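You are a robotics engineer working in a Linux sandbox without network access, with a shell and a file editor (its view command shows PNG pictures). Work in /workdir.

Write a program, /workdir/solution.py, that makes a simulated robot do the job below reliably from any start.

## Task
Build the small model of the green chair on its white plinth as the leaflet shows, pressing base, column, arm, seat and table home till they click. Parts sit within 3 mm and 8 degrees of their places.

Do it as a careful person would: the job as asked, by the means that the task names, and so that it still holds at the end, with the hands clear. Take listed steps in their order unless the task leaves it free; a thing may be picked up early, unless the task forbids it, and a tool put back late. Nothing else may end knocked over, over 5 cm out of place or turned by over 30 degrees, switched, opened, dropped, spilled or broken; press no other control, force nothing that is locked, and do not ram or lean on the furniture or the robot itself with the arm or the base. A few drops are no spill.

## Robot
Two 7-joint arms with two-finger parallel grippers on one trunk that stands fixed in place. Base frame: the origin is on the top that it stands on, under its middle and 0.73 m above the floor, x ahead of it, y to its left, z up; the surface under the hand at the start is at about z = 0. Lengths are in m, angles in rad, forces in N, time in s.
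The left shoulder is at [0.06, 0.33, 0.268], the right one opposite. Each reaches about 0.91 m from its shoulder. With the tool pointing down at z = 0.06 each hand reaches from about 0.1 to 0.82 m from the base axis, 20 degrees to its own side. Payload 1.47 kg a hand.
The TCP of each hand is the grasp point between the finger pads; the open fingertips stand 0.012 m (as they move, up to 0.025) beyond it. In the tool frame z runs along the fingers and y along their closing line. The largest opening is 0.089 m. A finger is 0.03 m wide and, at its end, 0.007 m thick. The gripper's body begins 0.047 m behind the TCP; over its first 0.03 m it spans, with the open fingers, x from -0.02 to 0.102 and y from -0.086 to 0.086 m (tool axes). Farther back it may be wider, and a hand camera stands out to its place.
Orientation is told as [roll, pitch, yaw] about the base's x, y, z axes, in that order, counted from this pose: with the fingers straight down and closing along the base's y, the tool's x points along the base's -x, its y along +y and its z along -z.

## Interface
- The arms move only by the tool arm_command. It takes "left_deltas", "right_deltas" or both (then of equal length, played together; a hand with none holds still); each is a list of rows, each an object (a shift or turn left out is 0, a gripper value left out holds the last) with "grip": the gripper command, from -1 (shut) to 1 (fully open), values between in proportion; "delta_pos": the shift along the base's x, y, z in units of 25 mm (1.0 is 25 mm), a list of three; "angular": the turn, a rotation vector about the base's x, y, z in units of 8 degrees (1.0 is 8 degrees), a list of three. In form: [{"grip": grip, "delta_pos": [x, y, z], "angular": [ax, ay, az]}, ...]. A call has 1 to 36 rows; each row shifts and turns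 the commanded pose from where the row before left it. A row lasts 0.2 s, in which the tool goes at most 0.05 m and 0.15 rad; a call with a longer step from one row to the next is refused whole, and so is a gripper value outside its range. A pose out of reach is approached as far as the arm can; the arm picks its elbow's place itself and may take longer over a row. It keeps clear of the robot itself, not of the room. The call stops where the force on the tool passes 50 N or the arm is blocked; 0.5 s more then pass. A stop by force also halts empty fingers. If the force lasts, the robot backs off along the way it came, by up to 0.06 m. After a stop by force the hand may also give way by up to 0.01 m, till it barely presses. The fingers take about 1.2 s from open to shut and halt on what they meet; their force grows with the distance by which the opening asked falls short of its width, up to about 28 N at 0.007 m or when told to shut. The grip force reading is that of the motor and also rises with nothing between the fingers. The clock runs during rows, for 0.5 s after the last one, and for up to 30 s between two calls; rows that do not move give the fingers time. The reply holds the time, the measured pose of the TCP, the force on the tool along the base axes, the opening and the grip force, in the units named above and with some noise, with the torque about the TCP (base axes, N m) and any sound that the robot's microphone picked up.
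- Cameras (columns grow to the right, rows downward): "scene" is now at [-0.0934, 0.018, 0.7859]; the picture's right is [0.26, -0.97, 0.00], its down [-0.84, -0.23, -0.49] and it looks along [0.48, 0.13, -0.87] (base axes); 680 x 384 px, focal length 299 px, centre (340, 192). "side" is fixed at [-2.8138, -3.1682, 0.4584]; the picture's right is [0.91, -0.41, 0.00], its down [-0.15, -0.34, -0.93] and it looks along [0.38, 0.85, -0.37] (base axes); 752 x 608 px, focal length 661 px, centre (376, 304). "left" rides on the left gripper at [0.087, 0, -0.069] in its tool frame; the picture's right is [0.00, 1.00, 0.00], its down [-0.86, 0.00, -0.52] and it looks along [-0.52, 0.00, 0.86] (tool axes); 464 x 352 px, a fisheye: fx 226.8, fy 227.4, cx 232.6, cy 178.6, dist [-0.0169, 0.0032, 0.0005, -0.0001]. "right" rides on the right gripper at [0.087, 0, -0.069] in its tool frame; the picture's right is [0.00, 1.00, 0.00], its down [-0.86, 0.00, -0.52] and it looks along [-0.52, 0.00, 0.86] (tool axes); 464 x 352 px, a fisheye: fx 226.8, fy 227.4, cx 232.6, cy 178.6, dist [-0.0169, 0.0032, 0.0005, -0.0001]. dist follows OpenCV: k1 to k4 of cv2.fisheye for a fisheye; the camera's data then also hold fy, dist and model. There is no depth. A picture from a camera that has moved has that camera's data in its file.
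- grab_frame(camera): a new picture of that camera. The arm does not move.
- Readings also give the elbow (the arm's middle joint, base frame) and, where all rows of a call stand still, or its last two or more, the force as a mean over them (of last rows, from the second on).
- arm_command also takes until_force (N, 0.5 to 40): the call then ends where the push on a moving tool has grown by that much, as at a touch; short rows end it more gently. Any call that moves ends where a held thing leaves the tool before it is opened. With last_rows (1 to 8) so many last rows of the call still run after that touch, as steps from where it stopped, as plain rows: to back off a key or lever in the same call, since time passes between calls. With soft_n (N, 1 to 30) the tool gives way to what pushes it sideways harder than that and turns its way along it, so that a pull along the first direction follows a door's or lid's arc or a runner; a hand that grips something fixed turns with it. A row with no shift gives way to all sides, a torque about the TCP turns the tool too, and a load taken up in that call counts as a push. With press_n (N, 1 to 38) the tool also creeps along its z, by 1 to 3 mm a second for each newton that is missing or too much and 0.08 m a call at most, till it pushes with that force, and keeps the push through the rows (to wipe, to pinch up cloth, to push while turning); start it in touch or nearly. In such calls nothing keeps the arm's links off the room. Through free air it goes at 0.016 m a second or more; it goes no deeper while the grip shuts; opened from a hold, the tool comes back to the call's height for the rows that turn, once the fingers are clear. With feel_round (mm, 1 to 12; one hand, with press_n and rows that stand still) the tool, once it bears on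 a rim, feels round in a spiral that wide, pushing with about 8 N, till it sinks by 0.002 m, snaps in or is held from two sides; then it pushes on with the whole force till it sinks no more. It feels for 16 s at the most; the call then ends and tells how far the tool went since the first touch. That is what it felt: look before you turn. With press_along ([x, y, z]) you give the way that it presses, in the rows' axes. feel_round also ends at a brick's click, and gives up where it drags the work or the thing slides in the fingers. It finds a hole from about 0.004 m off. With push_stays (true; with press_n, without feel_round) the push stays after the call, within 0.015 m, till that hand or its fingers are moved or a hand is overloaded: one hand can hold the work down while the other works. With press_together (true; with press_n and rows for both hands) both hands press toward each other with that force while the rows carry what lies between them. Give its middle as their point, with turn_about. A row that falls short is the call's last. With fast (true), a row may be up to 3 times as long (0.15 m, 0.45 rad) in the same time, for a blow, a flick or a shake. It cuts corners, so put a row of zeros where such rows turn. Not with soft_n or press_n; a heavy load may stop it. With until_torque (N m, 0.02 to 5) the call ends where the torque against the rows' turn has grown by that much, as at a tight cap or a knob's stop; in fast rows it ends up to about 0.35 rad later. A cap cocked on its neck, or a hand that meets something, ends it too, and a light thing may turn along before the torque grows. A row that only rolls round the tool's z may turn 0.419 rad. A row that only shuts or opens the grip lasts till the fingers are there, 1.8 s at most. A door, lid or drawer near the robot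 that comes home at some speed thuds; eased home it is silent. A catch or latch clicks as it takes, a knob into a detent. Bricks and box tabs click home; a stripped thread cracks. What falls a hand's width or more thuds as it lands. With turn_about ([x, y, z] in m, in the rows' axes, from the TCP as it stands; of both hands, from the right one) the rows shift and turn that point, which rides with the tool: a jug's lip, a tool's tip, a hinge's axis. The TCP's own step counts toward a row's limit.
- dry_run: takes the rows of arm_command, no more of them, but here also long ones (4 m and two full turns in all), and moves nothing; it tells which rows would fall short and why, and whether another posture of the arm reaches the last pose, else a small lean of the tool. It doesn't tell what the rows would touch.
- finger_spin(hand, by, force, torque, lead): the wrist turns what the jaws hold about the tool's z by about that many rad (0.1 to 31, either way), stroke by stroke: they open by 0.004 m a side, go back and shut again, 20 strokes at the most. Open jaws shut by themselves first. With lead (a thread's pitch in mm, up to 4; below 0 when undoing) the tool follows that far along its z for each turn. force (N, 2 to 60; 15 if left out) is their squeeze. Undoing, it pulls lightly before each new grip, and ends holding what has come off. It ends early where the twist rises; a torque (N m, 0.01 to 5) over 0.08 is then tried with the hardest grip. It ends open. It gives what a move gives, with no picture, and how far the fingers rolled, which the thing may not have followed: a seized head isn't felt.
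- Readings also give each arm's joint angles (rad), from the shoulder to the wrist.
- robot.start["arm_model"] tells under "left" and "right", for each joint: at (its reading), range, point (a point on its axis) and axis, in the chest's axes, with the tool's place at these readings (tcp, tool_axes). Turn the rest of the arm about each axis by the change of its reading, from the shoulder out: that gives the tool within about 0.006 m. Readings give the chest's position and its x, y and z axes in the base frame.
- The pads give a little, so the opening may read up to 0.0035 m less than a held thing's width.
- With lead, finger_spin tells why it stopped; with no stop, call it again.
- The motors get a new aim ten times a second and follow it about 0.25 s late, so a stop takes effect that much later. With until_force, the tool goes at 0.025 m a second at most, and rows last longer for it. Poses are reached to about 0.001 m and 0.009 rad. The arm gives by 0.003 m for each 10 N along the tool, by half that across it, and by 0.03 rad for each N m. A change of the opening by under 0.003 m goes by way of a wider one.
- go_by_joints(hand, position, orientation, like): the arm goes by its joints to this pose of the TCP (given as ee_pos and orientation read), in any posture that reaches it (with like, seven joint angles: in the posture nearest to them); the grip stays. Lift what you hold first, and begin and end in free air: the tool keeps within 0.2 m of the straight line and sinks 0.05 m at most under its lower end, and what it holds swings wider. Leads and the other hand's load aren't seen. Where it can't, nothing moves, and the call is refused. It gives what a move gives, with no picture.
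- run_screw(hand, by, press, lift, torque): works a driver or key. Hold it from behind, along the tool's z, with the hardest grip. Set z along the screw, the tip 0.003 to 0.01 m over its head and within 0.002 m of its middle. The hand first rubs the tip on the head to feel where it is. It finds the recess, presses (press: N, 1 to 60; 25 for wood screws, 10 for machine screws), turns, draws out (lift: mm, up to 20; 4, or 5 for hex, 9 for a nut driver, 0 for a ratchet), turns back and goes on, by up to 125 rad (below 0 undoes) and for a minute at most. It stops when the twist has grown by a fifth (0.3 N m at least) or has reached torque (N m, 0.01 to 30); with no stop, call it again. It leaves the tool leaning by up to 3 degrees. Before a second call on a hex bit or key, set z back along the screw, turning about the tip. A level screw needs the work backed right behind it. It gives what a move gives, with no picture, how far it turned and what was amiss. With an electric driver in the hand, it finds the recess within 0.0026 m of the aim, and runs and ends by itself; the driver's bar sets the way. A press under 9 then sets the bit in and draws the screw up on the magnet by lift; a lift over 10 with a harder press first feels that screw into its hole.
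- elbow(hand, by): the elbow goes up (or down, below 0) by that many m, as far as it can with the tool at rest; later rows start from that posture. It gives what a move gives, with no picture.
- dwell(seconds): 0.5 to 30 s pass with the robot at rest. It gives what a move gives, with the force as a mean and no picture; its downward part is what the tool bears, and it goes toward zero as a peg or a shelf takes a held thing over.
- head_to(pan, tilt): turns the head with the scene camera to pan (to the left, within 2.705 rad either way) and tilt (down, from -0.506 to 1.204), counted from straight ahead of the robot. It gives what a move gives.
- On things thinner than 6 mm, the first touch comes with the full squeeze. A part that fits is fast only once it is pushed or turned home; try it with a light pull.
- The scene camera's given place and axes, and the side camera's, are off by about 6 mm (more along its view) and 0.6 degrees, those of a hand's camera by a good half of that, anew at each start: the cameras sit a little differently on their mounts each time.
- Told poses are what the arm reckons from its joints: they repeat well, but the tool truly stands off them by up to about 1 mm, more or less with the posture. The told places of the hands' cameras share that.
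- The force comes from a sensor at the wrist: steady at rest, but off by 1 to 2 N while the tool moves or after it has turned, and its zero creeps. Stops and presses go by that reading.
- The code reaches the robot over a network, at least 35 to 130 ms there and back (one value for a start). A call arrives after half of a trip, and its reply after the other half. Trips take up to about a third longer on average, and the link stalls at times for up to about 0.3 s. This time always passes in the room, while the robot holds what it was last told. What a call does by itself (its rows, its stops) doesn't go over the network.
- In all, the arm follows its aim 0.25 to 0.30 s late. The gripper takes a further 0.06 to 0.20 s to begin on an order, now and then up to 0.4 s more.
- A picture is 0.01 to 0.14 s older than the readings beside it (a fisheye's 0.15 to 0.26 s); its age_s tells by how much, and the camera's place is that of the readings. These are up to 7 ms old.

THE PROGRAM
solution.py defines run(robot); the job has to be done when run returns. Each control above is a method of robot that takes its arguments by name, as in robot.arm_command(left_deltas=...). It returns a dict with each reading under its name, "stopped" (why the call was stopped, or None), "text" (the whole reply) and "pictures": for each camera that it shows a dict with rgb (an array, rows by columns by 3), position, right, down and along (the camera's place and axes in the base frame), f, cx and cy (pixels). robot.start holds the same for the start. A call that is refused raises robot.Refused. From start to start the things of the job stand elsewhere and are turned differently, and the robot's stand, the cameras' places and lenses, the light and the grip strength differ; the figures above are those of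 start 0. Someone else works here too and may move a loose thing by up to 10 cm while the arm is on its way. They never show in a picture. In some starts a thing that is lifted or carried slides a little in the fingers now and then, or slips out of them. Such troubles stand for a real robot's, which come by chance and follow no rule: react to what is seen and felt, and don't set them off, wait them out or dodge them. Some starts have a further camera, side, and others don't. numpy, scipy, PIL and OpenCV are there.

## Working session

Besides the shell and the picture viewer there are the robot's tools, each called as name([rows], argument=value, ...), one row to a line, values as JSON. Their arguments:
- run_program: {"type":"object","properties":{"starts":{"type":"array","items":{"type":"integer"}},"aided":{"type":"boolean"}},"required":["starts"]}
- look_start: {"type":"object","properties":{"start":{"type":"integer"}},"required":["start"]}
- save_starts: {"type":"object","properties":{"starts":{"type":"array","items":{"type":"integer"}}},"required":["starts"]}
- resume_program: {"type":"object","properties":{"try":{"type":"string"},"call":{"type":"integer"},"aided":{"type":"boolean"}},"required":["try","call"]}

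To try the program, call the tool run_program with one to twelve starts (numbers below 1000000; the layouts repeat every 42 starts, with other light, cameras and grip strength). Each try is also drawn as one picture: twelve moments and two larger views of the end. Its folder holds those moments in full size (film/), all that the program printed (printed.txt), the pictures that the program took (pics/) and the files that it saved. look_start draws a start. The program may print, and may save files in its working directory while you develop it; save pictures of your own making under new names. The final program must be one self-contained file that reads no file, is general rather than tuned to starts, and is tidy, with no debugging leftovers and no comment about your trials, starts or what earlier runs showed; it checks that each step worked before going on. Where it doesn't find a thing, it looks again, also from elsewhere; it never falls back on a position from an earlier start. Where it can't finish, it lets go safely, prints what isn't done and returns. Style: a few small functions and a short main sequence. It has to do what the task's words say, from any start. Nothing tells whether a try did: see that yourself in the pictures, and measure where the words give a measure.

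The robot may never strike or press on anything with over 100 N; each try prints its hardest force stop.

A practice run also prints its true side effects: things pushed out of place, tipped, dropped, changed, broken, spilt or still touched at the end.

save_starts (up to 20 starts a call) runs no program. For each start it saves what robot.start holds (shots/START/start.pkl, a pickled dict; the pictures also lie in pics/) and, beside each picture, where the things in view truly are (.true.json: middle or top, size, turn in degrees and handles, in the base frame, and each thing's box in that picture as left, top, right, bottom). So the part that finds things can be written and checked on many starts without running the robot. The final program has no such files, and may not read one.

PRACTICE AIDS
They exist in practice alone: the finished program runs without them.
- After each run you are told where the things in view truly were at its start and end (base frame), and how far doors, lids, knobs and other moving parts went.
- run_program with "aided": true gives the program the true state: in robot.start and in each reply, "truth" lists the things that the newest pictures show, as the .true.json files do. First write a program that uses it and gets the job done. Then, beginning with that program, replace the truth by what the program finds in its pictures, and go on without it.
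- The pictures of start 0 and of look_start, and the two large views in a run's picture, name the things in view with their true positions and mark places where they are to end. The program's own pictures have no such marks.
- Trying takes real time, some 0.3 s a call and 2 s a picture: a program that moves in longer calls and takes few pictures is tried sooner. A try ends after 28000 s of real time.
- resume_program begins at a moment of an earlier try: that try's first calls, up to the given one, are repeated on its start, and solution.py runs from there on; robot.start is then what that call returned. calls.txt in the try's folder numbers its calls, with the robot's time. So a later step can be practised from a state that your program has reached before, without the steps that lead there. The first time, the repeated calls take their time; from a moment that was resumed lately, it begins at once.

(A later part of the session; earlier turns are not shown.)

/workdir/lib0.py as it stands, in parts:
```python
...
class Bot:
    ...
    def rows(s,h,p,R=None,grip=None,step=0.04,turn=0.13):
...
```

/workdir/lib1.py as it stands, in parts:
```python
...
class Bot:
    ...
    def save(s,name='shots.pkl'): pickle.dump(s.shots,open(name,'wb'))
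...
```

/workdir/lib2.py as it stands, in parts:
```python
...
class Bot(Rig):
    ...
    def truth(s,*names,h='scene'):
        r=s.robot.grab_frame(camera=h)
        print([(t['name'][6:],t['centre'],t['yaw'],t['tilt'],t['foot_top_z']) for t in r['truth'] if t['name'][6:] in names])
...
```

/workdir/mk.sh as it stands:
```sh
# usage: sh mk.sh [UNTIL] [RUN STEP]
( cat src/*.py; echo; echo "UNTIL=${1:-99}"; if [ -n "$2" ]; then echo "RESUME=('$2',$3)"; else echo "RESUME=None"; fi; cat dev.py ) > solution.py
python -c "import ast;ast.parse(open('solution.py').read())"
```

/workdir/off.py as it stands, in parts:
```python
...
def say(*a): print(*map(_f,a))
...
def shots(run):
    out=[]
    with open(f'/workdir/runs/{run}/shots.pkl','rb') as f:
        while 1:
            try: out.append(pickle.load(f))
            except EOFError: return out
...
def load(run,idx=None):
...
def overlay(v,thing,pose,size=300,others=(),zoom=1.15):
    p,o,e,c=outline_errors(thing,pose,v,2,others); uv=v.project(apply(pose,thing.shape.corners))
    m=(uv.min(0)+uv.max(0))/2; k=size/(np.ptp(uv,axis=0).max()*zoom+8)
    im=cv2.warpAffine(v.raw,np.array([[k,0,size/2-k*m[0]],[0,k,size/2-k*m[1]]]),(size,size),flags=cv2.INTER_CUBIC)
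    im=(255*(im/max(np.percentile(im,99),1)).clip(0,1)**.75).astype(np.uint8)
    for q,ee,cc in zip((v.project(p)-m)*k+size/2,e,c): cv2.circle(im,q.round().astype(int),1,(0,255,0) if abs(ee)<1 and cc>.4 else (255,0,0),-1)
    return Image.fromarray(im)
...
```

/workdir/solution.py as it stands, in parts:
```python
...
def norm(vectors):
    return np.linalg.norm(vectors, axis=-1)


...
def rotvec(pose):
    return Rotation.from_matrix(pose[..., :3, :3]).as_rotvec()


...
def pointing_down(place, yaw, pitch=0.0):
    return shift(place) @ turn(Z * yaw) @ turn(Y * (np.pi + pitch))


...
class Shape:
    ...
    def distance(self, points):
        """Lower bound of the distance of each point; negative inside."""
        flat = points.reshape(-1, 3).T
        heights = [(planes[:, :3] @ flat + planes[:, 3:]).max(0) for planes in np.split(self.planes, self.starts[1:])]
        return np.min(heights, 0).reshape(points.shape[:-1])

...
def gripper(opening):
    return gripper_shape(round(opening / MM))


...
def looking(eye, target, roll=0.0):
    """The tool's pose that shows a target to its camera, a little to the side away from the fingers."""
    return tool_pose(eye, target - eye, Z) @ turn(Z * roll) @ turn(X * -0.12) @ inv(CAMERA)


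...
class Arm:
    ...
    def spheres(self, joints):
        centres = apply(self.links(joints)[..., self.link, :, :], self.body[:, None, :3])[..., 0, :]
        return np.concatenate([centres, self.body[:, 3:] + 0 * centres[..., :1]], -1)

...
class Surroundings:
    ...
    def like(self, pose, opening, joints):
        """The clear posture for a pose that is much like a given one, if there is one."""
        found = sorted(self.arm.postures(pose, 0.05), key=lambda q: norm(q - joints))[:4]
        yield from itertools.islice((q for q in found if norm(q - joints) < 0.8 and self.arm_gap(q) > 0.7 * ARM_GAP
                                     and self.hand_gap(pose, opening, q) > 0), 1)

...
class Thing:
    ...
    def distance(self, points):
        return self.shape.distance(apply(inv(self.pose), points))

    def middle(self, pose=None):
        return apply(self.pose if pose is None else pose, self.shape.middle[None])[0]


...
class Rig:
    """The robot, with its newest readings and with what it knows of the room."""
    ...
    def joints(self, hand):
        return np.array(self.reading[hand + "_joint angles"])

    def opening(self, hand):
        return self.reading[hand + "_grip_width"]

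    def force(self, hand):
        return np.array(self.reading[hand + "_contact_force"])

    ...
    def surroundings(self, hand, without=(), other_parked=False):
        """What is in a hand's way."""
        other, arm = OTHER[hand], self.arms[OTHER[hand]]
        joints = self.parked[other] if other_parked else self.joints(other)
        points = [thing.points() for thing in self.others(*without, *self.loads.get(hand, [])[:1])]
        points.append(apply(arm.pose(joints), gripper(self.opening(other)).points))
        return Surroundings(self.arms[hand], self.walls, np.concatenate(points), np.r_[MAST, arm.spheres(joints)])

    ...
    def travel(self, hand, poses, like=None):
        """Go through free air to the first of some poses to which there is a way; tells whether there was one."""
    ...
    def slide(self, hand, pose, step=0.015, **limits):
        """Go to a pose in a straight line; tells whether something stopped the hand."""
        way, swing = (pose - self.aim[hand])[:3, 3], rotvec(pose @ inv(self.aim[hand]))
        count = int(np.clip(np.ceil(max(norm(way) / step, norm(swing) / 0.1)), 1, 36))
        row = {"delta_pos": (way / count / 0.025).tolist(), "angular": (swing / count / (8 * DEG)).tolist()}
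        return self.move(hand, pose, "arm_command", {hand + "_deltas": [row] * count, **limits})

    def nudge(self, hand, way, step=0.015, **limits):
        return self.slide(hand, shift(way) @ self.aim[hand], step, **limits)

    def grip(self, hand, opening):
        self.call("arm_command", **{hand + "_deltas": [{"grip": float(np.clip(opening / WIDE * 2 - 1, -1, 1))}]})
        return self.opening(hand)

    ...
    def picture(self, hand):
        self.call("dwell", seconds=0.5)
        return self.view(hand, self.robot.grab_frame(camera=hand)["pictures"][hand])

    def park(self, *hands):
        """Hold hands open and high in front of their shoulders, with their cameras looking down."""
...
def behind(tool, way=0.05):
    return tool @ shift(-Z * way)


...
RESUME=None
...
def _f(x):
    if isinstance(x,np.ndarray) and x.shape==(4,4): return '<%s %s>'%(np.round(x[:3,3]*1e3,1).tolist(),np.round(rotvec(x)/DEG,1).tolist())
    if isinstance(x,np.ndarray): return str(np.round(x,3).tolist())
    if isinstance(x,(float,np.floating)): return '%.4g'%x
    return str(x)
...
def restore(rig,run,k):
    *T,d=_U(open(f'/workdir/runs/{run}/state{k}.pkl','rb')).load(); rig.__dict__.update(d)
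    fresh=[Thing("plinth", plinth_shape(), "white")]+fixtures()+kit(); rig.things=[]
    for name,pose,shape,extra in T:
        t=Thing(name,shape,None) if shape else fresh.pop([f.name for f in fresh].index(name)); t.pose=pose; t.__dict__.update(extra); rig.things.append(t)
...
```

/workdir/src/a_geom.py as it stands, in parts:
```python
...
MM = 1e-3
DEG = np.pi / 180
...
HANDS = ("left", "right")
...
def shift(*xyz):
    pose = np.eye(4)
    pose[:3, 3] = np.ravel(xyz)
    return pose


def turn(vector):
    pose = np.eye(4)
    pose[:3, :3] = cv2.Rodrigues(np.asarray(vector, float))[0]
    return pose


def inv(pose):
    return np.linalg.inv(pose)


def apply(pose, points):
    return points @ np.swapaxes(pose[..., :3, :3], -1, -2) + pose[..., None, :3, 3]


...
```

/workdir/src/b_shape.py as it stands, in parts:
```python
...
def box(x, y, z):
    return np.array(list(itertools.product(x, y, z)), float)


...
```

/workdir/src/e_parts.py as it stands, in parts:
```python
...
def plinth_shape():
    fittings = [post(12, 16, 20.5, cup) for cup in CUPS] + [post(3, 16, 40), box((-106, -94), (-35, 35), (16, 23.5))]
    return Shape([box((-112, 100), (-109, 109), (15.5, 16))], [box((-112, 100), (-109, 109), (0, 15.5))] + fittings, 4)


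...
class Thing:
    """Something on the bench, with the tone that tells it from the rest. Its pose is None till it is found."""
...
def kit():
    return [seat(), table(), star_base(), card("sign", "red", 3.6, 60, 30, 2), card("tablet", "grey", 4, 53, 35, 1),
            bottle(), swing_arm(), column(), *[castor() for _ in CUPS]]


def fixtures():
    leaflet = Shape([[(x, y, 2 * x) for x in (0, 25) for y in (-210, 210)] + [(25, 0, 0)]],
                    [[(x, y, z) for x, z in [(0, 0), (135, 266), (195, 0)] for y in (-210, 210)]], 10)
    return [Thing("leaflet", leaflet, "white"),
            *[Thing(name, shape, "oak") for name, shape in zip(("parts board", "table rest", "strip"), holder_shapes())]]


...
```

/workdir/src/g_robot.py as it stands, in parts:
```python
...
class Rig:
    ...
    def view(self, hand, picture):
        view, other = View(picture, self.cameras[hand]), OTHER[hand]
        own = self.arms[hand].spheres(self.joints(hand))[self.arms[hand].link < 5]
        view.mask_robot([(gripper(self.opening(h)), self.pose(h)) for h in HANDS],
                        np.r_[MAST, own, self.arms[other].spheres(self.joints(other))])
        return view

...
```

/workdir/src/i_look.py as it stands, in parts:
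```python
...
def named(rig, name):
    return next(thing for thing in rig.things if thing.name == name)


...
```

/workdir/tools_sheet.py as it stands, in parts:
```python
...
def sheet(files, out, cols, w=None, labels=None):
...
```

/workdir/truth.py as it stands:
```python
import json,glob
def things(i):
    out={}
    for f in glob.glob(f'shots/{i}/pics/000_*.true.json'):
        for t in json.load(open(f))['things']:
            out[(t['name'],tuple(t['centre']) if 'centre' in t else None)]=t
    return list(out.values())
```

```bash
cd /workdir && cut -c1-230 runs/027_start0/log.txt | head -70
```

```text
[  59 c72 p24] leaflet 1.522 <[528.0, 101.6, 0.0] [0.0, 0.0, 0.0]>
[  60 c72 p24] parts board 0.9776 <[378.0, 369.6, 0.0] [0.0, 0.0, 0.0]>
[  61 c72 p24] table rest 0.7102 <[278.0, -162.4, 0.0] [0.0, 0.0, 1.0]>
[  62 c72 p24] strip 1.012 <[242.0, 103.6, 0.0] [0.0, 0.0, 0.0]>
[  67 c72 p24] seat 0.7609 0.7004 <[439.1, 362.2, 17.5] [0.0, -0.2, -0.3]> 0.7626 0.6329 <[439.1, 362.2, 17.5] [0.0, -0.2, -0.4]> 0.761 0.6024 <[439.1, 362.2, 17.5] [0.0, -0.2, -0.3]>
[  69 c72 p24] table 0.7887 0.7096 <[325.4, -161.9, 18.9] [-0.2, -0.7, -0.1]> 0.7889 0.687 <[325.4, -161.9, 18.9] [-0.2, -0.7, -0.1]> 0.7349 0.6995 <[244.8, -269.0, 17.8] [1.0, 1.7, -179.9]>
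[  71 c72 p24] star base 0.8746 0.5347 <[431.5, -162.6, -1.5] [-0.1, -0.1, 140.7]> 0.09975 0.4164 <[287.7, -175.3, 33.3] [-7.5, 10.8, 25.9]> -0.02008 0.4069 <[308.5, -183.7, 21.4] [-1.2, 19.8, 64.0]>
[  74 c72 p24] sign 0.8862 0.5824 <[226.2, -86.0, 10.4] [0.7, 5.7, -0.5]> 0.8814 0.5 <[226.2, -86.0, 10.4] [0.6, 5.8, -0.6]>
[  76 c72 p24] tablet 0.8615 0.618 <[274.9, -87.0, 12.3] [-0.7, 2.4, 1.1]> 0.8726 0.5997 <[275.0, -87.1, 12.4] [-3.5, -1.4, -178.8]> 0.8659 0.5 <[274.8, -86.9, 12.2] [-0.7, 2.5, 1.0]>
[  76 c72 p24] bottle 0.4616 0.3692 <[205.0, 181.5, 3.7] [-36.7, 48.0, -80.8]> 0.4672 0.3626 <[205.4, 182.1, 3.0] [47.1, 33.8, 83.8]> 0.3276 0.3639 <[205.7, 168.7, 25.9] [-74.2, 63.5, -30.7]>
[  79 c72 p24] swing arm 0.4847 0.1995 <[108.3, 147.6, -2.2] [1.8, 3.3, 152.9]> 0.4043 0.1842 <[112.8, 138.4, -3.0] [-2.4, 2.3, 153.3]> 0.3471 0.1875 <[112.1, 138.3, -2.7] [8.7, 10.9, 152.4]>
[  80 c72 p24] column 0.7404 0.5 <[340.1, 443.2, 25.0] [-0.9, 0.5, 5.7]> 0.3844 0.1949 <[274.1, 225.7, 3.6] [-41.7, 60.0, -70.5]> 0.2909 0.2012 <[282.6, 222.2, 13.5] [-153.2, 69.4, 33.7]>
[  80 c72 p24] castor 0.9384 0.3157 <[278.2, 225.3, 1.3] [9.9, 9.3, 100.2]> 0.8939 0.3153 <[279.2, 218.5, 7.3] [-13.7, -118.8, -128.0]> 0.8785 0.3149 <[273.9, 227.7, 11.4] [105.9, 57.9, 49.2]>
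[  81 c72 p24] castor 0.9696 0.2966 <[157.3, 253.1, 1.0] [0.9, 0.8, -21.2]> 0.972 0.2938 <[157.1, 253.5, 1.0] [3.5, 2.4, -9.3]> 0.9691 0.2926 <[157.3, 253.4, 1.1] [2.5, -3.5, 135.6]>
[  82 c72 p24] castor 0.9665 0.2953 <[163.4, -56.5, 1.9] [-2.3, 2.8, 71.4]> 0.9623 0.2949 <[163.5, -56.2, 1.8] [-0.3, -1.3, -126.9]> 0.9565 0.2968 <[163.6, -56.2, 1.8] [-0.9, -0.2, 59.1]>
[  83 c72 p24] castor 0.864 0.3234 <[239.9, 111.9, 20.4] [99.5, -2.1, 0.9]> 0.8196 0.3315 <[245.1, 101.0, 22.2] [-1.9, -117.8, -47.5]> 0.8866 0.2637 <[174.8, 319.4, 10.7] [44.5, 136.8, 98.5]>
[  84 c72 p24] castor 0.9425 0.2345 <[177.5, 326.0, 1.5] [-1.6, -6.8, 173.5]> 0.9378 0.2355 <[177.3, 326.1, 1.4] [3.2, -7.0, 128.3]> 0.934 0.2369 <[177.4, 325.9, 1.4] [1.5, -5.1, 121.6]>
[  84 c72 p24] plinth <[410.2, 103.6, 0.0] [0.0, -0.0, 0.0]> [0.735, 0.485]
[ 103 c84 p28] plinth <[409.7, 103.6, 0.0] [0.0, -0.0, -0.0]>
[ 103 c84 p28] === STEP 0 sign cpu 36.54
[ 115 c96 p31] sign 0.7297 0.5791 <[226.3, -85.3, 12.4] [-0.1, 4.2, 0.1]> 0.7324 0.5369 <[226.3, -85.3, 12.4] [-6.6, -0.1, -179.8]> 0.7267 0.5129 <[226.3, -85.3, 12.4] [-6.7, -0.2, -179.8]>
[ 118 c96 p31] move sign True 0.04003 left <[0.0, 0.0, 39.5] [127.3, 127.3, 0.0]> take 0.02588 <[229.2, -85.2, 51.8] [125.1, -125.0, -4.5]> leave 0.01415 <[309.7, 103.7, 55.5] [127.3, 127.2, 0.0]> 0
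[ 124 c103 p32] pregrasp 0.7307
[ 127 c106 p32] width 0.004 0.0036
[ 139 c117 p35] in hand 0.7904 0.9049 <[0.4, 1.3, -0.9] [0.0, -0.5, -0.6]>
[ 142 c119 p35] lowered [0.287, -0.051, 7.095] [0.2, 0.6, 0.5]
[ 144 c122 p36] in hand 0.4861 0.7158 <[-0.4, 1.7, 1.4] [2.7, 0.1, 0.1]>
[ 146 c124 p36] lowered [-0.004, 0.029, 10.259] [0.6, -0.2, 0.3]
[ 149 c127 p37] in hand 0.6507 0.7054 <[0.4, 1.8, 3.9] [0.8, -1.2, 0.5]>
[ 151 c128 p37] lowered [-0.592, -0.478, 14.982] [0.4, -0.3, 0.5]
[ 160 c134 p37] FAILED the sign does not go into its place
[ 171 c147 p40] sign 0.7537 0.5 <[225.3, -86.7, 12.6] [-3.8, -0.6, -179.8]> 0.5663 0.6123 <[220.6, -90.4, 17.6] [-8.7, 16.7, 3.8]> 0.5247 0.6426 <[220.6, -89.0, 18.3] [-26.0, -18.5, -172.2]>
[ 175 c147 p40] move sign True 0.03312 left <[0.0, 0.0, 39.5] [127.3, 127.3, 0.0]> take 0.018 <[226.9, -86.4, 52.1] [126.1, -125.7, -2.2]> leave 0.01415 <[309.7, 103.7, 55.5] [127.3, 127.2, 0.0]> 0
[ 180 c154 p41] pregrasp 0.7258
[ 183 c157 p41] width 0.004 0.0036
[ 190 c161 p42] in hand 0.1629 0.8237 <[1.0, 0.8, -1.1] [0.9, -0.5, -0.1]>
[ 193 c163 p42] lowered [0.848, 0.043, 6.324] [0.9, 0.1, -0.5]
[ 203 c173 p45] in hand 0.5051 0.903 <[-1.7, -0.3, 0.3] [-0.3, 0.5, -0.6]>
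[ 206 c175 p45] lowered [-0.416, -0.303, 0.45] [-0.2, -0.4, 0.4]
[ 215 c186 p48] check 0.6958 <[310.2, 102.8, 14.4] [-1.8, 0.4, 0.9]>
[ 215 c186 p48] sits? sign [0.461, -0.897, -1.617] 2.13
[ 215 c186 p48] === STEP 1 castor cpu 54.29
[ 235 c203 p51] castor 0.8647 0.5 <[155.9, 251.6, 1.6] [-11.7, 11.4, -22.2]> 0.8592 0.483 <[155.6, 251.2, 1.8] [7.4, 23.2, 109.3]> 0.8695 0.4709 <[155.6, 251.0, 1.9] [6.2, 24.9, 107.0]>
[ 250 c203 p51] move castor True 2.559 left <[-0.3, 0.0, 31.3] [0.0, 160.0, 0.0]> take 1.374 <[163.4, 256.8, 31.6] [152.9, 52.4, -50.4]> leave 0.6141 <[489.7, 103.2, 49.5] [-116.4, 116.4, 20.5]> 0.0022
[ 261 c209 p52] pregrasp 0.6982
[ 263 c212 p52] width 0.004 0.0167
[ 265 c214 p52] FAILED the fingers did not close on the castor as they should
[ 282 c228 p55] castor 0.7957 0.5 <[154.7, 247.9, 1.6] [-17.2, 12.7, 2.6]> 0.726 0.5135 <[149.9, 247.1, 6.1] [-75.8, 33.3, -72.5]> 0.6993 0.5106 <[149.7, 247.1, 6.3] [46.3, 75.0, 90.4]>
[ 572 c228 p55] FAILED no hand can grasp the castor as needed
[ 583 c229 p55] POSTURE OFF right [1.145, 0.393, 0.073, 2.037, 0.915, 0.609, 2.276] [0.515, -0.052, 0.038, 1.889, 0.477, 1.08, 1.086] [0.707, -0.049, -0.147, 1.885, 0.468, 1.079, 1.091]
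[ 596 c242 p58] castor 0.8285 0.5 <[154.5, 248.2, 1.9] [-13.2, 15.3, 4.3]> 0.8321 0.4857 <[157.5, 251.3, 1.1] [-3.4, -16.6, 105.2]> 0.8192 0.4871 <[157.9, 243.7, 9.1] [16.7, -129.5, -110.3]>
[ 950 c242 p58] FAILED no hand can grasp the castor as needed
[ 977 c258 p61] castor 0.8411 0.5 <[153.4, 248.3, 2.2] [-12.4, 23.8, -4.0]> 0.8123 0.4773 <[152.9, 248.1, 2.5] [-0.3, 32.6, 46.9]> 0.7762 0.4881 <[161.2, 251.5, 7.3] [81.4, -48.6, -59.1]>
[ 993 c258 p61] move castor True 2.306 right <[-8.0, 0.0, 30.0] [180.0, 0.0, 0.0]> take 1.262 <[160.3, 249.2, 32.5] [162.0, 60.4, -41.1]> leave 0.183 <[497.7, 103.6, 46.0] [0.0, 180.0, 0.0]> 0
[1005 c265 p62] pregrasp 0.8065
[1009 c268 p62] width 0 0.0167
[1011 c270 p62] FAILED the fingers did not close on the castor as they should
[1014 c273 p62] END cpu 745.6
```

```bash
cd /workdir && cat >> off.py <<'E'
class _U(pickle.Unpickler):
    def persistent_load(s,n): return globals()[n]
def state(run,k,idx=()):
    S=shots(run); rig,_=load(run,[]); *T,d=_U(open(f'/workdir/runs/{run}/state{k}.pkl','rb')).load(); rig.__dict__.update(d)
    fresh=[Thing("plinth", plinth_shape(), "white")]+fixtures()+kit(); rig.things=[]; V={}
    for name,pose,shape,extra in T:
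        t=Thing(name,shape,None) if shape else fresh.pop([f.name for f in fresh].index(name)); t.pose=pose; t.__dict__.update(extra); rig.things.append(t)
    for i in idx:
        s=S[i]; rig.reading=s['read']; v=rig.view(s['hand'],s['pic']); v.raw=s['pic']['rgb']; v.s=s; v.n=i; V[i]=v
    return rig,V
def P(x,y,z,*r): return shift(np.array([x,y,z])*MM)@turn(np.array(r or (0,0,0))*DEG)
E
cat tools_sheet.py | head -20; cat > tmp/a.py <<'E'
import sys; sys.path.insert(0,'/workdir')
from off import *
rig,V=state('027_start0',0,[28,29,30,31,32,33,34,48,49,50,51,61])
sg=named(rig,'sign'); c=named(rig,'castor')
ims=[overlay(V[i],sg,P(228,-86,12)) for i in (28,29,30,31)]
rig.reading=V[34].s['read']; T=rig.pose('left')@inv(P(0,0,39.5,127.28,127.28,0))
ims+=[overlay(V[i],sg,T,zoom=1.6) for i in (32,33,34)]
ims+=[overlay(V[i],c,P(157,253,0),zoom=1.6) for i in (48,49,50,51,61)]
sheet(ims,4).save('tmp/s.png')
for h in HANDS: say(rig.cameras[h].mount)
for i in V: say(i,V[i].s['hand'],V[i].eye)
E
python tmp/a.py
```

```text
import sys
from PIL import Image, ImageDraw
def sheet(files, out, cols, w=None, labels=None):
    ims=[Image.open(f).convert('RGB') if isinstance(f,str) else f for f in files]
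    if w: ims=[i.resize((w,int(i.height*w/i.width)),Image.LANCZOS) for i in ims]
    W=max(i.width for i in ims);H=max(i.height for i in ims)
    rows=(len(ims)+cols-1)//cols
    S=Image.new('RGB',(W*cols,H*rows))
    d=ImageDraw.Draw(S)
    for k,i in enumerate(ims):
        S.paste(i,((k%cols)*W,(k//cols)*H))
        d.text(((k%cols)*W+3,(k//cols)*H+3),str(labels[k]) if labels else str(k),fill=(255,255,0))
    S.save(out)Traceback (most recent call last):
  File "/workdir/tmp/a.py", line 9, in <module>
    sheet(ims,4).save('tmp/s.png')
    ~~~~~^^^^^^^
TypeError: sheet() missing 1 required positional argument: 'cols'
```

```bash
cd /workdir && sed -i "s/sheet(ims,4).save('tmp\/s.png')/sheet(ims,'tmp\/s.png',4)/" tmp/a.py && python tmp/a.py
```

```text
<[2.7, -1.5, -1.4] [-0.2, 0.2, 0.3]>
<[0.0, -4.0, 3.5] [-0.3, -0.2, -0.2]>
28 left [0.306, -0.118, 0.164]
29 left [0.153, -0.029, 0.16]
30 left [0.293, 0.03, 0.134]
31 left [0.236, -0.173, 0.172]
32 right [0.369, -0.094, 0.176]
33 right [0.322, -0.102, 0.171]
34 left [0.312, 0.193, 0.171]
48 right [0.25, 0.191, 0.091]
49 right [0.277, 0.315, 0.107]
50 right [0.151, 0.09, 0.121]
51 left [0.278, 0.342, 0.076]
61 right [0.267, 0.325, 0.096]
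```

View /workdir/tmp/s.png

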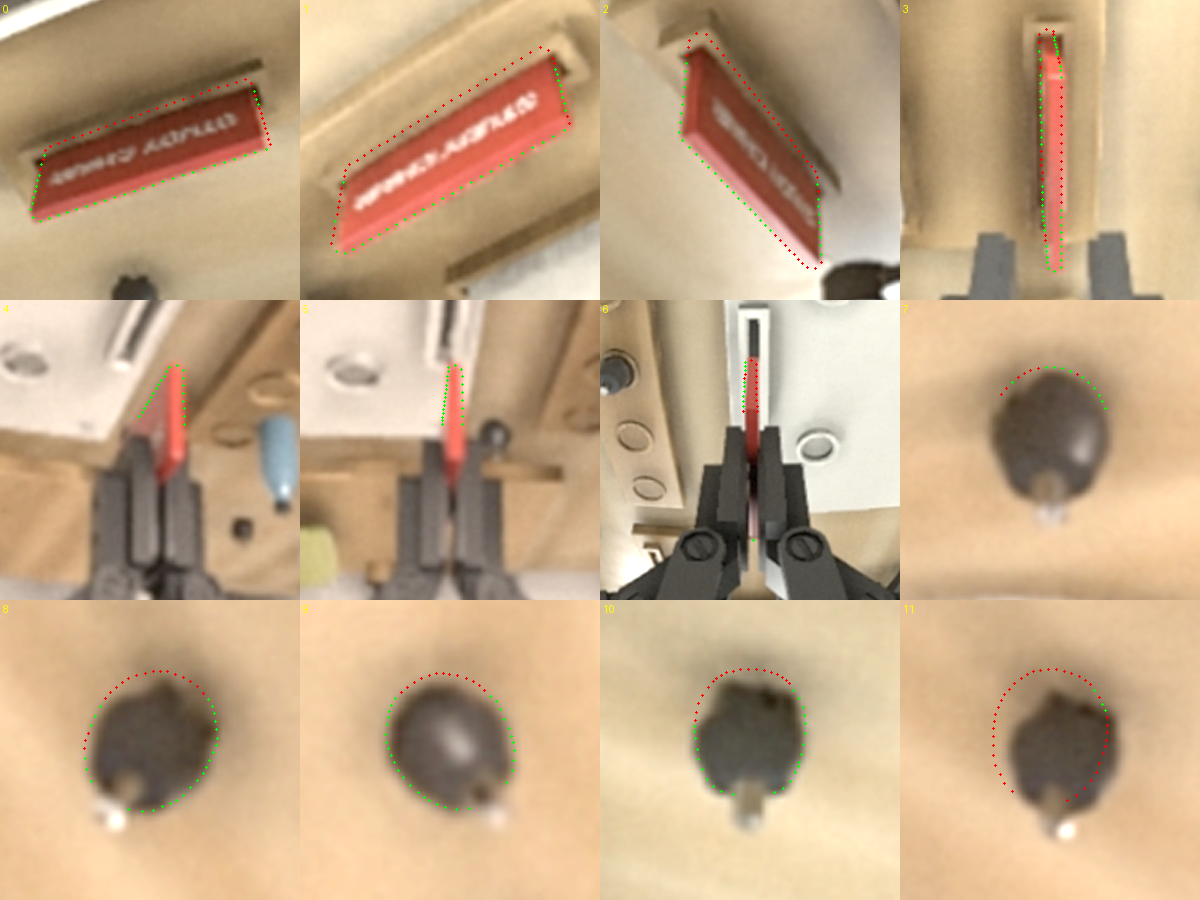

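```bash
cd /workdir && sed -n '206,214p;264,269p' runs/027_start0/calls.txt | cut -c1-260; ls runs/027_start0/film | head -20; python - <<'E'
from off import *
for T in (P(163.4,256.8,31.6,152.9,52.4,-50.4),P(160.3,249.2,32.5,162,60.4,-41.1)):
    say(T[:3,:3].T, apply(T,box((-15,15),(-8.4,8.4),[24.5])*MM)*1e3)
import truth
print([ (t['centre'][2],t['size'],t.get('tilt')) for i in (0,10,39) for t in truth.things(i) if t['name']=='model castor'])
S=shots('027_start0'); sheet([Image.fromarray(S[i]['pic']['rgb']) for i in (51,61)],'tmp/s.png',2)
E
```

```text
206 373.1 s arm_command
207 375.4 s go_by_joints
208 376.5 s dwell
209 376.5 s grab_frame
210 378.8 s arm_command
211 381.0 s arm_command
212 382.7 s arm_command
213 384.6 s arm_command
214 387.2 s arm_command
264 546.4 s dwell
265 546.4 s grab_frame
266 549.5 s arm_command
267 551.7 s arm_command
268 553.2 s arm_command
269 554.5 s arm_command
00_0s.png
01_29s.png
02_50s.png
03_74s.png
04_93s.png
05_153s.png
06_184s.png
07_233s.png
08_277s.png
09_343s.png
10_410s.png
11_563s.png
[[0.634, 0.499, -0.59], [0.609, -0.793, -0.015], [-0.476, -0.35, -0.807]] [[137.113, 247.394, 20.813], [147.352, 234.076, 20.56], [156.145, 262.361, 3.1], [166.383, 249.044, 2.847]]
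[[0.662, 0.61, -0.435], [0.629, -0.768, -0.121], [-0.408, -0.194, -0.892]] [[135.094, 241.759, 18.18], [145.655, 228.852, 16.151], [154.957, 260.064, 5.128], [165.519, 247.157, 3.099]]
[(0.011, [0.016, 0.016, 0.022], 0), (0.011, [0.016, 0.016, 0.022], 0), (0.011, [0.016, 0.016, 0.022], 0), (0.024, [0.016, 0.016, 0.022], 4), (0.011, [0.016, 0.016, 0.022], 0), (0.011, [0.016, 0.016, 0.022], 0), (0.011, [0.016, 0.016, 0.022], 0), (0.011, [0.016, 0.016, 0.022], 0), (0.008, [0.016, 0.016, 0.022], 90), (0.023, [0.016, 0.016, 0.022], 0), (0.008, [0.016, 0.016, 0.022], 129), (0.011, [0.016, 0.016, 0.022], 0), (0.011, [0.016, 0.016, 0.022], 0), (0.011, [0.016, 0.016, 0.022], 0)]
```

View /workdir/tmp/s.png

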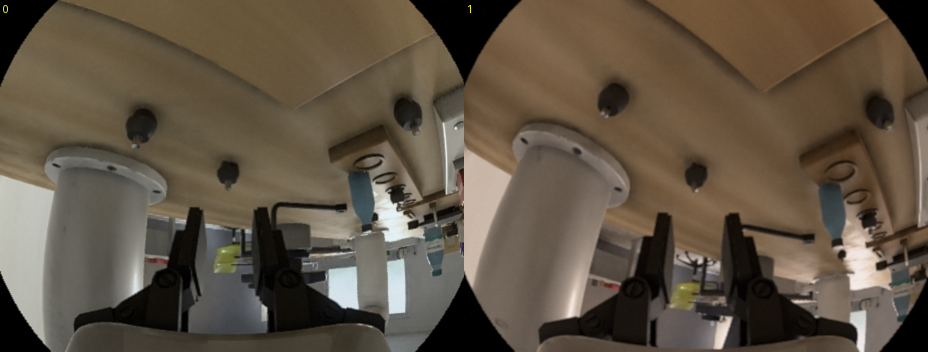

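```bash
cd /workdir && cat > exp.py <<'E'
def run(robot):
    rig=Rig(robot); restore(rig,*RESUME)
    c=min((t for t in rig.things if t.name=='castor'),key=lambda t:norm(t.middle()-(.155,.25,0)))
    print(_f(rig.pose('right')),rig.opening('right'),rig.force('right'))
    m=np.array([.155,.248,.012])
    ok=rig.travel('left',(looking(m+d*np.array([np.cos(a*DEG)*np.cos(e*DEG),np.sin(a*DEG)*np.cos(e*DEG),np.sin(e*DEG)]),m,r) for e in (15,25,35) for d in (.16,.22,.28) for a in (-50,-70,-90,130,110) for r in (0,.6,-.6)))
    print(ok); rig.picture('left'); rig.picture('right')
    for w in (.016,.012,0):
        print(w,rig.grip('right',w),_f(rig.pose('right')),rig.force('right'),rig.reading['right_grasp_force'],rig.reading['stopped']); rig.picture('left'); rig.picture('right')
E
sh mk.sh 99 027_start0 1; cat exp.py >> solution.py; ls runs/009_start0/; grep -n -i "castor" runs/009_start0/*.py | head
```

```text
calls.txt
film
film.png
pics
printed.txt
shots.pkl
solution.py
217:        b.grip(h,.03); b.move(h,T); print(b.err(h,T)); b.pic(h,'castor pre'); b.grip(h,0); b.rel(h,[0,0,.12]); b.pic(h,'castor own')
219:        b.rel(h,[0,0,-.055]); print(b.truth('castor')); b.show(h); b.rel(h,[0,0,-.02],step=.002,until_force=3); b.show(h)
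221:    print(b.truth('castor'))
```

resume_program(try="027_start0", call=267)

```text
start 0: the program ran to its end; ended at 568 s after 19 calls; force stops 0; side effects: model castor4 is still touched; picture: runs/028_start0/film.png
truly, at the start (base frame, m): model castor middle [0.177, 0.325, 0.011], turned -102.0 degrees; model castor middle [0.279, 0.225, 0.011], turned 33.0 degrees; model castor middle [0.163, -0.056, 0.011], turned -21.0 degrees; model castor middle [0.239, 0.105, 0.024], turned 111.0 degrees; model castor middle [0.157, 0.253, 0.011], turned -165.0 degrees; model tablet middle [0.276, -0.086, 0.03], turned -90.0 degrees; model bottle middle [0.224, 0.179, 0.035], turned -9.0 degrees; model sign middle [0.228, -0.086, 0.027], turned -90.0 degrees; model star base middle [0.439, -0.164, 0.022], turned -93.0 degrees; model column middle [0.34, 0.443, 0.051], turned -91.0 degrees; model swing arm middle [0.128, 0.104, 0.043], turned -117.0 degrees; model seat middle [0.445, 0.361, 0.077], turned -91.0 degrees; model table middle [0.272, -0.216, 0.027], turned -90.0 degrees; leaflet middle [0.635, 0.104, 0.133], turned -90.0 degrees; model parts board middle [0.377, 0.372, 0.014], turned -91.0 degrees; castor strip middle [0.239, 0.104, 0.007], turned -90.0 degrees
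truly, at the end (base frame, m): model castor middle [0.177, 0.325, 0.011], turned -102.0 degrees; model castor middle [0.279, 0.225, 0.011], turned 33.0 degrees; model castor middle [0.163, -0.056, 0.011], turned -21.0 degrees; model castor middle [0.239, 0.105, 0.024], turned 111.0 degrees; model castor middle [0.157, 0.248, 0.011], turned -162.0 degrees; model tablet middle [0.273, -0.086, 0.03], turned -89.0 degrees; model bottle middle [0.224, 0.179, 0.035], turned -9.0 degrees; model sign middle [0.31, 0.104, 0.031], turned 91.0 degrees; model star base middle [0.439, -0.164, 0.022], turned -93.0 degrees; model column middle [0.34, 0.443, 0.051], turned -91.0 degrees; model swing arm middle [0.128, 0.104, 0.043], turned -117.0 degrees; model seat middle [0.445, 0.361, 0.077], turned -91.0 degrees; model table middle [0.27, -0.216, 0.027], turned -89.0 degrees; castor strip middle [0.239, 0.104, 0.007], turned -90.0 degrees; model parts board middle [0.377, 0.372, 0.014], turned -91.0 degrees; model table rest middle [0.272, -0.169, 0.014], turned -89.0 degrees
<[165.6, 252.1, 42.7] [161.9, 60.7, -41.1]> 0.0266 [0.  0.5 0.3]
False
0.016 0.0158 <[165.6, 252.1, 42.7] [161.9, 60.7, -41.1]> [0.  0.3 0.2] 0.1 None
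0.012 0.0119 <[165.6, 252.1, 42.7] [161.9, 60.7, -41.1]> [ 0.   0.2 -0.3] 0.0 None
0 0.0 <[165.9, 252.6, 44.2] [161.9, 60.7, -41.1]> [ 0.  -0.3  0.8] 22.7 stopped in row 1 (right hand): the held thing left the tool; the commanded pose is now the measured one
```

```bash
cd /workdir && cat > exp.py <<'E'
def run(robot):
    rig=Rig(robot); restore(rig,*RESUME); h='right'
    print(_f(rig.pose(h)),rig.opening(h),rig.force(h)); T=behind(rig.aim[h],-.05); print(_f(T))
    rig.slide(h,behind(T,.012),.005,until_force=5); print(_f(rig.pose(h)),rig.reading['text'][:300])
    rig.slide(h,T,.0015,until_force=4); print(_f(rig.pose(h)),rig.reading['text'][:300])
E
sh mk.sh 99 027_start0 1; cat exp.py >> solution.py; python - <<'E'
from off import *
S=shots('027_start0')
for i in (31,51,61): h=S[i]['hand']; print(S[i]['read'][h+'_ee_pos'],S[i]['read'][h+'_orientation'])
for T in (P(229.2,-85.2,51.8,125.1,-125,-4.5),P(163.4,256.8,31.6,152.9,52.4,-50.4),P(160.3,249.2,32.5,162,60.4,-41.1)): say(behind(T))
E
```

```text
[0.2336, -0.0849, 0.1021] [0.077, 0.004, 1.576]
[0.1874, 0.2748, 0.0718] [-0.014, -0.63, -2.479]
[0.1816, 0.2584, 0.0773] [-0.136, -0.45, -2.393]
<[232.9, -85.1, 101.7] [125.1, -125.0, -4.5]>
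<[187.2, 274.3, 71.9] [152.9, 52.4, -50.4]>
<[180.7, 258.9, 77.1] [162.0, 60.4, -41.1]>
```

resume_program(try="027_start0", call=265)

```text
start 0: the program ran to its end; ended at 554 s after 2 calls; force stops 0; side effects: none; picture: runs/029_start0/film.png
truly, at the start (base frame, m): model castor middle [0.177, 0.325, 0.011], turned -102.0 degrees; model castor middle [0.279, 0.225, 0.011], turned 33.0 degrees; model castor middle [0.163, -0.056, 0.011], turned -21.0 degrees; model castor middle [0.239, 0.105, 0.024], turned 111.0 degrees; model castor middle [0.157, 0.253, 0.011], turned -165.0 degrees; model tablet middle [0.276, -0.086, 0.03], turned -90.0 degrees; model bottle middle [0.224, 0.179, 0.035], turned -9.0 degrees; model sign middle [0.228, -0.086, 0.027], turned -90.0 degrees; model star base middle [0.439, -0.164, 0.022], turned -93.0 degrees; model column middle [0.34, 0.443, 0.051], turned -91.0 degrees; model swing arm middle [0.128, 0.104, 0.043], turned -117.0 degrees; model seat middle [0.445, 0.361, 0.077], turned -91.0 degrees; model table middle [0.272, -0.216, 0.027], turned -90.0 degrees; leaflet middle [0.635, 0.104, 0.133], turned -90.0 degrees; model parts board middle [0.377, 0.372, 0.014], turned -91.0 degrees; castor strip middle [0.239, 0.104, 0.007], turned -90.0 degrees
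truly, at the end (base frame, m): model castor middle [0.177, 0.325, 0.011], turned -102.0 degrees; model castor middle [0.279, 0.225, 0.011], turned 33.0 degrees; model castor middle [0.163, -0.056, 0.011], turned -21.0 degrees; model castor middle [0.239, 0.105, 0.024], turned 111.0 degrees; model castor middle [0.156, 0.25, 0.011], turned -164.0 degrees; model tablet middle [0.273, -0.086, 0.03], turned -89.0 degrees; model bottle middle [0.224, 0.179, 0.035], turned -9.0 degrees; model sign middle [0.31, 0.104, 0.031], turned 91.0 degrees; model star base middle [0.439, -0.164, 0.022], turned -93.0 degrees; model column middle [0.34, 0.443, 0.051], turned -91.0 degrees; model swing arm middle [0.128, 0.104, 0.043], turned -117.0 degrees; model seat middle [0.445, 0.361, 0.077], turned -91.0 degrees; model table middle [0.27, -0.216, 0.027], turned -89.0 degrees; castor strip middle [0.239, 0.104, 0.007], turned -90.0 degrees; model parts board middle [0.377, 0.372, 0.014], turned -91.0 degrees; model table rest middle [0.272, -0.169, 0.014], turned -89.0 degrees
<[181.6, 258.2, 77.4] [161.9, 60.7, -41.2]> 0.0266 [ 0.7 -0.9  0.2]
<[161.2, 248.5, 32.8] [161.9, 60.7, -41.2]>
<[165.6, 251.2, 43.9] [161.9, 60.7, -41.2]> clock: 552.3
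left_ee_pos: [0.4197, 0.2999, 0.528]
left_orientation: [0.002, 0.349, -3.138]
left_contact_force: [0.0, -0.4, -0.5]
left_torque: [0.05, -0.03, 0.02]
left_grip_width: 0.0889
left_grasp_force: 0.1
left_joint angles: [-0.175, -0.508, 0.162, 1.74, 0.086, 1.555, -0.002]
left_elbow: [-0.0342,
<[165.3, 252.0, 43.7] [161.9, 60.7, -41.2]> clock: 554.4
left_ee_pos: [0.4197, 0.2999, 0.528]
left_orientation: [0.002, 0.349, -3.138]
left_contact_force: [0.0, 0.0, -0.7]
left_torque: [-0.01, -0.04, 0.0]
left_grip_width: 0.0889
left_grasp_force: 0.0
left_joint angles: [-0.175, -0.508, 0.162, 1.74, 0.086, 1.555, -0.002]
left_elbow: [-0.0342,
```

```bash
cd /workdir && cat > exp.py <<'E'
def run(robot):
    rig=Rig(robot); restore(rig,*RESUME); h='right'
    T=behind(rig.aim[h],-.05)
    rig.slide(h,behind(T,.012),.005,until_force=5); print(_f(rig.pose(h)),rig.reading['stopped'],_f(rig.aim[h]))
    rig.slide(h,T,.0015,until_force=4); print(_f(rig.pose(h)),rig.reading['stopped'],rig.reading['text'][-500:])
    rig.slide(h,T,.0015); print(_f(rig.pose(h)),rig.reading['stopped'],rig.force(h))
E
sh mk.sh 99 027_start0 1; cat exp.py >> solution.py
```

```text
(no output)
```

resume_program(try="027_start0", call=265)

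```text
start 0: the program ran to its end; ended at 555 s after 3 calls; force stops 0; side effects: none; picture: runs/030_start0/film.png
truly, at the start (base frame, m): model castor middle [0.177, 0.325, 0.011], turned -102.0 degrees; model castor middle [0.279, 0.225, 0.011], turned 33.0 degrees; model castor middle [0.163, -0.056, 0.011], turned -21.0 degrees; model castor middle [0.239, 0.105, 0.024], turned 111.0 degrees; model castor middle [0.157, 0.253, 0.011], turned -165.0 degrees; model tablet middle [0.276, -0.086, 0.03], turned -90.0 degrees; model bottle middle [0.224, 0.179, 0.035], turned -9.0 degrees; model sign middle [0.228, -0.086, 0.027], turned -90.0 degrees; model star base middle [0.439, -0.164, 0.022], turned -93.0 degrees; model column middle [0.34, 0.443, 0.051], turned -91.0 degrees; model swing arm middle [0.128, 0.104, 0.043], turned -117.0 degrees; model seat middle [0.445, 0.361, 0.077], turned -91.0 degrees; model table middle [0.272, -0.216, 0.027], turned -90.0 degrees; leaflet middle [0.635, 0.104, 0.133], turned -90.0 degrees; model parts board middle [0.377, 0.372, 0.014], turned -91.0 degrees; castor strip middle [0.239, 0.104, 0.007], turned -90.0 degrees
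truly, at the end (base frame, m): model castor middle [0.177, 0.325, 0.011], turned -102.0 degrees; model castor middle [0.279, 0.225, 0.011], turned 33.0 degrees; model castor middle [0.163, -0.056, 0.011], turned -21.0 degrees; model castor middle [0.239, 0.105, 0.024], turned 111.0 degrees; model castor middle [0.156, 0.25, 0.011], turned -164.0 degrees; model tablet middle [0.273, -0.086, 0.03], turned -89.0 degrees; model bottle middle [0.224, 0.179, 0.035], turned -9.0 degrees; model sign middle [0.31, 0.104, 0.031], turned 91.0 degrees; model star base middle [0.439, -0.164, 0.022], turned -93.0 degrees; model column middle [0.34, 0.443, 0.051], turned -91.0 degrees; model swing arm middle [0.128, 0.104, 0.043], turned -117.0 degrees; model seat middle [0.445, 0.361, 0.077], turned -91.0 degrees; model table middle [0.27, -0.216, 0.027], turned -89.0 degrees; castor strip middle [0.239, 0.104, 0.007], turned -90.0 degrees; model parts board middle [0.377, 0.372, 0.014], turned -91.0 degrees; model table rest middle [0.272, -0.169, 0.014], turned -89.0 degrees
<[164.9, 252.0, 43.7] [161.9, 60.7, -41.1]> None <[166.2, 250.9, 43.3] [161.9, 60.7, -41.1]>
<[165.1, 252.0, 43.6] [161.9, 60.7, -41.1]> None : [0.1651, 0.252, 0.0436]
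right_orientation: [-0.136, -0.45, -2.393]
right_contact_force: [-0.2, -0.2, -0.1]
right_torque: [0.02, -0.02, 0.0]
right_grip_width: 0.0266
right_grasp_force: 0.1
right_joint angles: [0.951, 0.956, 0.492, 1.257, -0.044, 1.307, 0.616]
right_elbow: [0.1941, -0.0991, 0.399]
right joints allow a turn about the tool's z of: [2.618, -1.396]
chest position: [0.0001, -0.0001, 0.2679]
chest axes: [[1.0, 0.0, 0.0], [0.0, 1.0, 0.0], [0.0, 0.0, 1.0]]
head pan, tilt: [0.264, 1.056]
<[165.1, 252.0, 43.6] [161.9, 60.7, -41.1]> None [-0.2 -0.4 -0.2]
```

```bash
cd /workdir && cat > exp.py <<'E'
def run(robot):
    rig=Rig(robot); restore(rig,*RESUME); h='right'
    T=behind(rig.aim[h],-.05)
    def dry(way):
        r=robot.dry_run(right_deltas=[{'delta_pos':(way/.025/4).tolist()}]*4); print(_f(way),{k:v for k,v in r.items() if k!='pictures'})
    dry((T-rig.aim[h])[:3,3])
    rig.slide(h,behind(T,.012),.005,until_force=5); print(_f(rig.pose(h)),rig.reading['stopped'],_f(rig.aim[h]))
    dry((T-rig.aim[h])[:3,3])
    for w in ((0,0,-.006),(0,0,.006),(-.01,0,0),(.01,0,0),(0,.01,0),(0,-.01,0),(.02,0,0),(0,0,-.01)):
        rig.nudge(h,np.array(w),.003); print(w,_f(rig.pose(h)[:3,3]*1e3),rig.reading['stopped'],[k for k in rig.reading if k not in robot.start and k[:4] not in('left','righ')])
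E
sh mk.sh 99 027_start0 1; cat exp.py >> solution.py
```

```text
(no output)
```

resume_program(try="027_start0", call=265)

```text
start 0: the program ran to its end; ended at 563 s after 11 calls; force stops 0; side effects: none; picture: runs/031_start0/film.png
truly, at the start (base frame, m): model castor middle [0.177, 0.325, 0.011], turned -102.0 degrees; model castor middle [0.279, 0.225, 0.011], turned 33.0 degrees; model castor middle [0.163, -0.056, 0.011], turned -21.0 degrees; model castor middle [0.239, 0.105, 0.024], turned 111.0 degrees; model castor middle [0.157, 0.253, 0.011], turned -165.0 degrees; model tablet middle [0.276, -0.086, 0.03], turned -90.0 degrees; model bottle middle [0.224, 0.179, 0.035], turned -9.0 degrees; model sign middle [0.228, -0.086, 0.027], turned -90.0 degrees; model star base middle [0.439, -0.164, 0.022], turned -93.0 degrees; model column middle [0.34, 0.443, 0.051], turned -91.0 degrees; model swing arm middle [0.128, 0.104, 0.043], turned -117.0 degrees; model seat middle [0.445, 0.361, 0.077], turned -91.0 degrees; model table middle [0.272, -0.216, 0.027], turned -90.0 degrees; leaflet middle [0.635, 0.104, 0.133], turned -90.0 degrees; model parts board middle [0.377, 0.372, 0.014], turned -91.0 degrees; castor strip middle [0.239, 0.104, 0.007], turned -90.0 degrees
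truly, at the end (base frame, m): model castor middle [0.177, 0.325, 0.011], turned -102.0 degrees; model castor middle [0.279, 0.225, 0.011], turned 33.0 degrees; model castor middle [0.163, -0.056, 0.011], turned -21.0 degrees; model castor middle [0.239, 0.105, 0.024], turned 111.0 degrees; model castor middle [0.156, 0.25, 0.011], turned -164.0 degrees; model tablet middle [0.273, -0.086, 0.03], turned -89.0 degrees; model bottle middle [0.224, 0.179, 0.035], turned -9.0 degrees; model sign middle [0.31, 0.104, 0.031], turned 91.0 degrees; model star base middle [0.439, -0.164, 0.022], turned -93.0 degrees; model column middle [0.34, 0.443, 0.051], turned -91.0 degrees; model swing arm middle [0.128, 0.104, 0.043], turned -117.0 degrees; model seat middle [0.445, 0.361, 0.077], turned -91.0 degrees; model table middle [0.27, -0.216, 0.027], turned -89.0 degrees; castor strip middle [0.239, 0.104, 0.007], turned -90.0 degrees; model parts board middle [0.377, 0.372, 0.014], turned -91.0 degrees; model table rest middle [0.272, -0.169, 0.014], turned -89.0 degrees
[-0.02, -0.01, -0.045] {'stopped': None, 'text': "right hand would fall short: row 4 (row 4: the arm would meet the robot's body; short by 0.011 m and 0.0 rad; no clear posture reaches the last pose from here; it does with the tool turned by [0.175, 0.157, -0.122] rad about the base axes)", 'right hand would fall short': "row 4 (row 4: the arm would meet the robot's body; short by 0.011 m and 0.0 rad; no clear posture reaches the last pose from here; it does with the tool turned by [0.175, 0.157, -0.122] rad about the base axes)"}
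<[165.4, 251.2, 43.4] [161.9, 60.7, -41.1]> None <[166.2, 250.9, 43.3] [161.9, 60.7, -41.1]>
[-0.005, -0.002, -0.011] {'stopped': None, 'text': "right hand would fall short: row 2, 3, 4 (row 2: the arm would meet the robot's body; short by 0.003 m and 0.0 rad; no clear posture reaches the last pose from here; it does with the tool turned by [0.175, 0.157, -0.122] rad about the base axes)", 'right hand would fall short': "row 2, 3, 4 (row 2: the arm would meet the robot's body; short by 0.003 m and 0.0 rad; no clear posture reaches the last pose from here; it does with the tool turned by [0.175, 0.157, -0.122] rad about the base axes)"}
(0, 0, -0.006) [165.5, 251.3, 43.4] None []
(0, 0, 0.006) [165.0, 252.2, 48.8] None []
(-0.01, 0, 0) [159.4, 251.7, 48.7] None []
(0.01, 0, 0) [170.2, 251.8, 49.2] None []
(0, 0.01, 0) [169.6, 261.9, 48.6] None []
(0, -0.01, 0) [169.5, 251.7, 48.7] None []
(0.02, 0, 0) [190.1, 251.3, 48.8] None []
(0, 0, -0.01) [189.9, 251.8, 39.1] None []
```

```bash
cd /workdir && cat > exp.py <<'E'
import re
def run(robot):
    rig=Rig(robot); restore(rig,*RESUME)
    def dry(h,poses):
        a=rig.aim[h]; rows=[]
        for b in poses: rows.append({'delta_pos':((b-a)[:3,3]/.025).tolist(),'angular':(rotvec(b@inv(a))/(8*DEG)).tolist()}); a=b
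        t=robot.dry_run(**{h+'_deltas':rows})['text']; m=re.search(r'\(row (\d+): (.*?); short by ([\d.]+)',t)
        return '%s%s:%d'%(m[1],'B' if 'body' in m[2] else m[2][:12],float(m[3])*1e3) if m else 'ok'
    h='right'; T=behind(rig.aim[h],-.05); room=rig.surroundings(h)
    for d in ((0,0,.011),(-.005,0,.016)):
        Q=shift(d)@shift(.005,.002,0)@T; q=next(room.like(Q,.027,rig.joints(h))); sp=room.spheres
        g=gripper(.027).distance(apply(inv(Q),sp[:,:3]))-sp[:,3]; print('hand',_f(sp[g.argmin()]),g.min())
        own=rig.arms[h].spheres(q); g=norm(own[:,None,:3]-sp[:,:3])-own[:,None,3]-sp[:,3]; i,j=np.unravel_index(g.argmin(),g.shape); print('arm',rig.arms[h].link[i],_f(own[i]),_f(sp[j]),g.min())
    for d in ((0,-.03,0),(0,-.06,0),(0,-.12,0),(0,.03,0),(0,0,.03),(0,0,.06)):
        print(d,dry(h,[shift(d)@shift(.05,0,0)@T,shift(d)@shift(-.1,0,0)@T]))
    rig.park(*HANDS)
    for h,yaw in (('left',np.pi/2),('right',-np.pi/2)):
        for y in (-.2,-.1,0,.1,.2):
            print(h,y,[dry(h,[pointing_down((.3,y,.2),yaw),pointing_down((.3,y,z),yaw),pointing_down((.0,y,z),yaw)]) for z in (.027,.06,.12)])
E
sh mk.sh 99 027_start0 1; cat exp.py >> solution.py
```

```text
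(no output)
```

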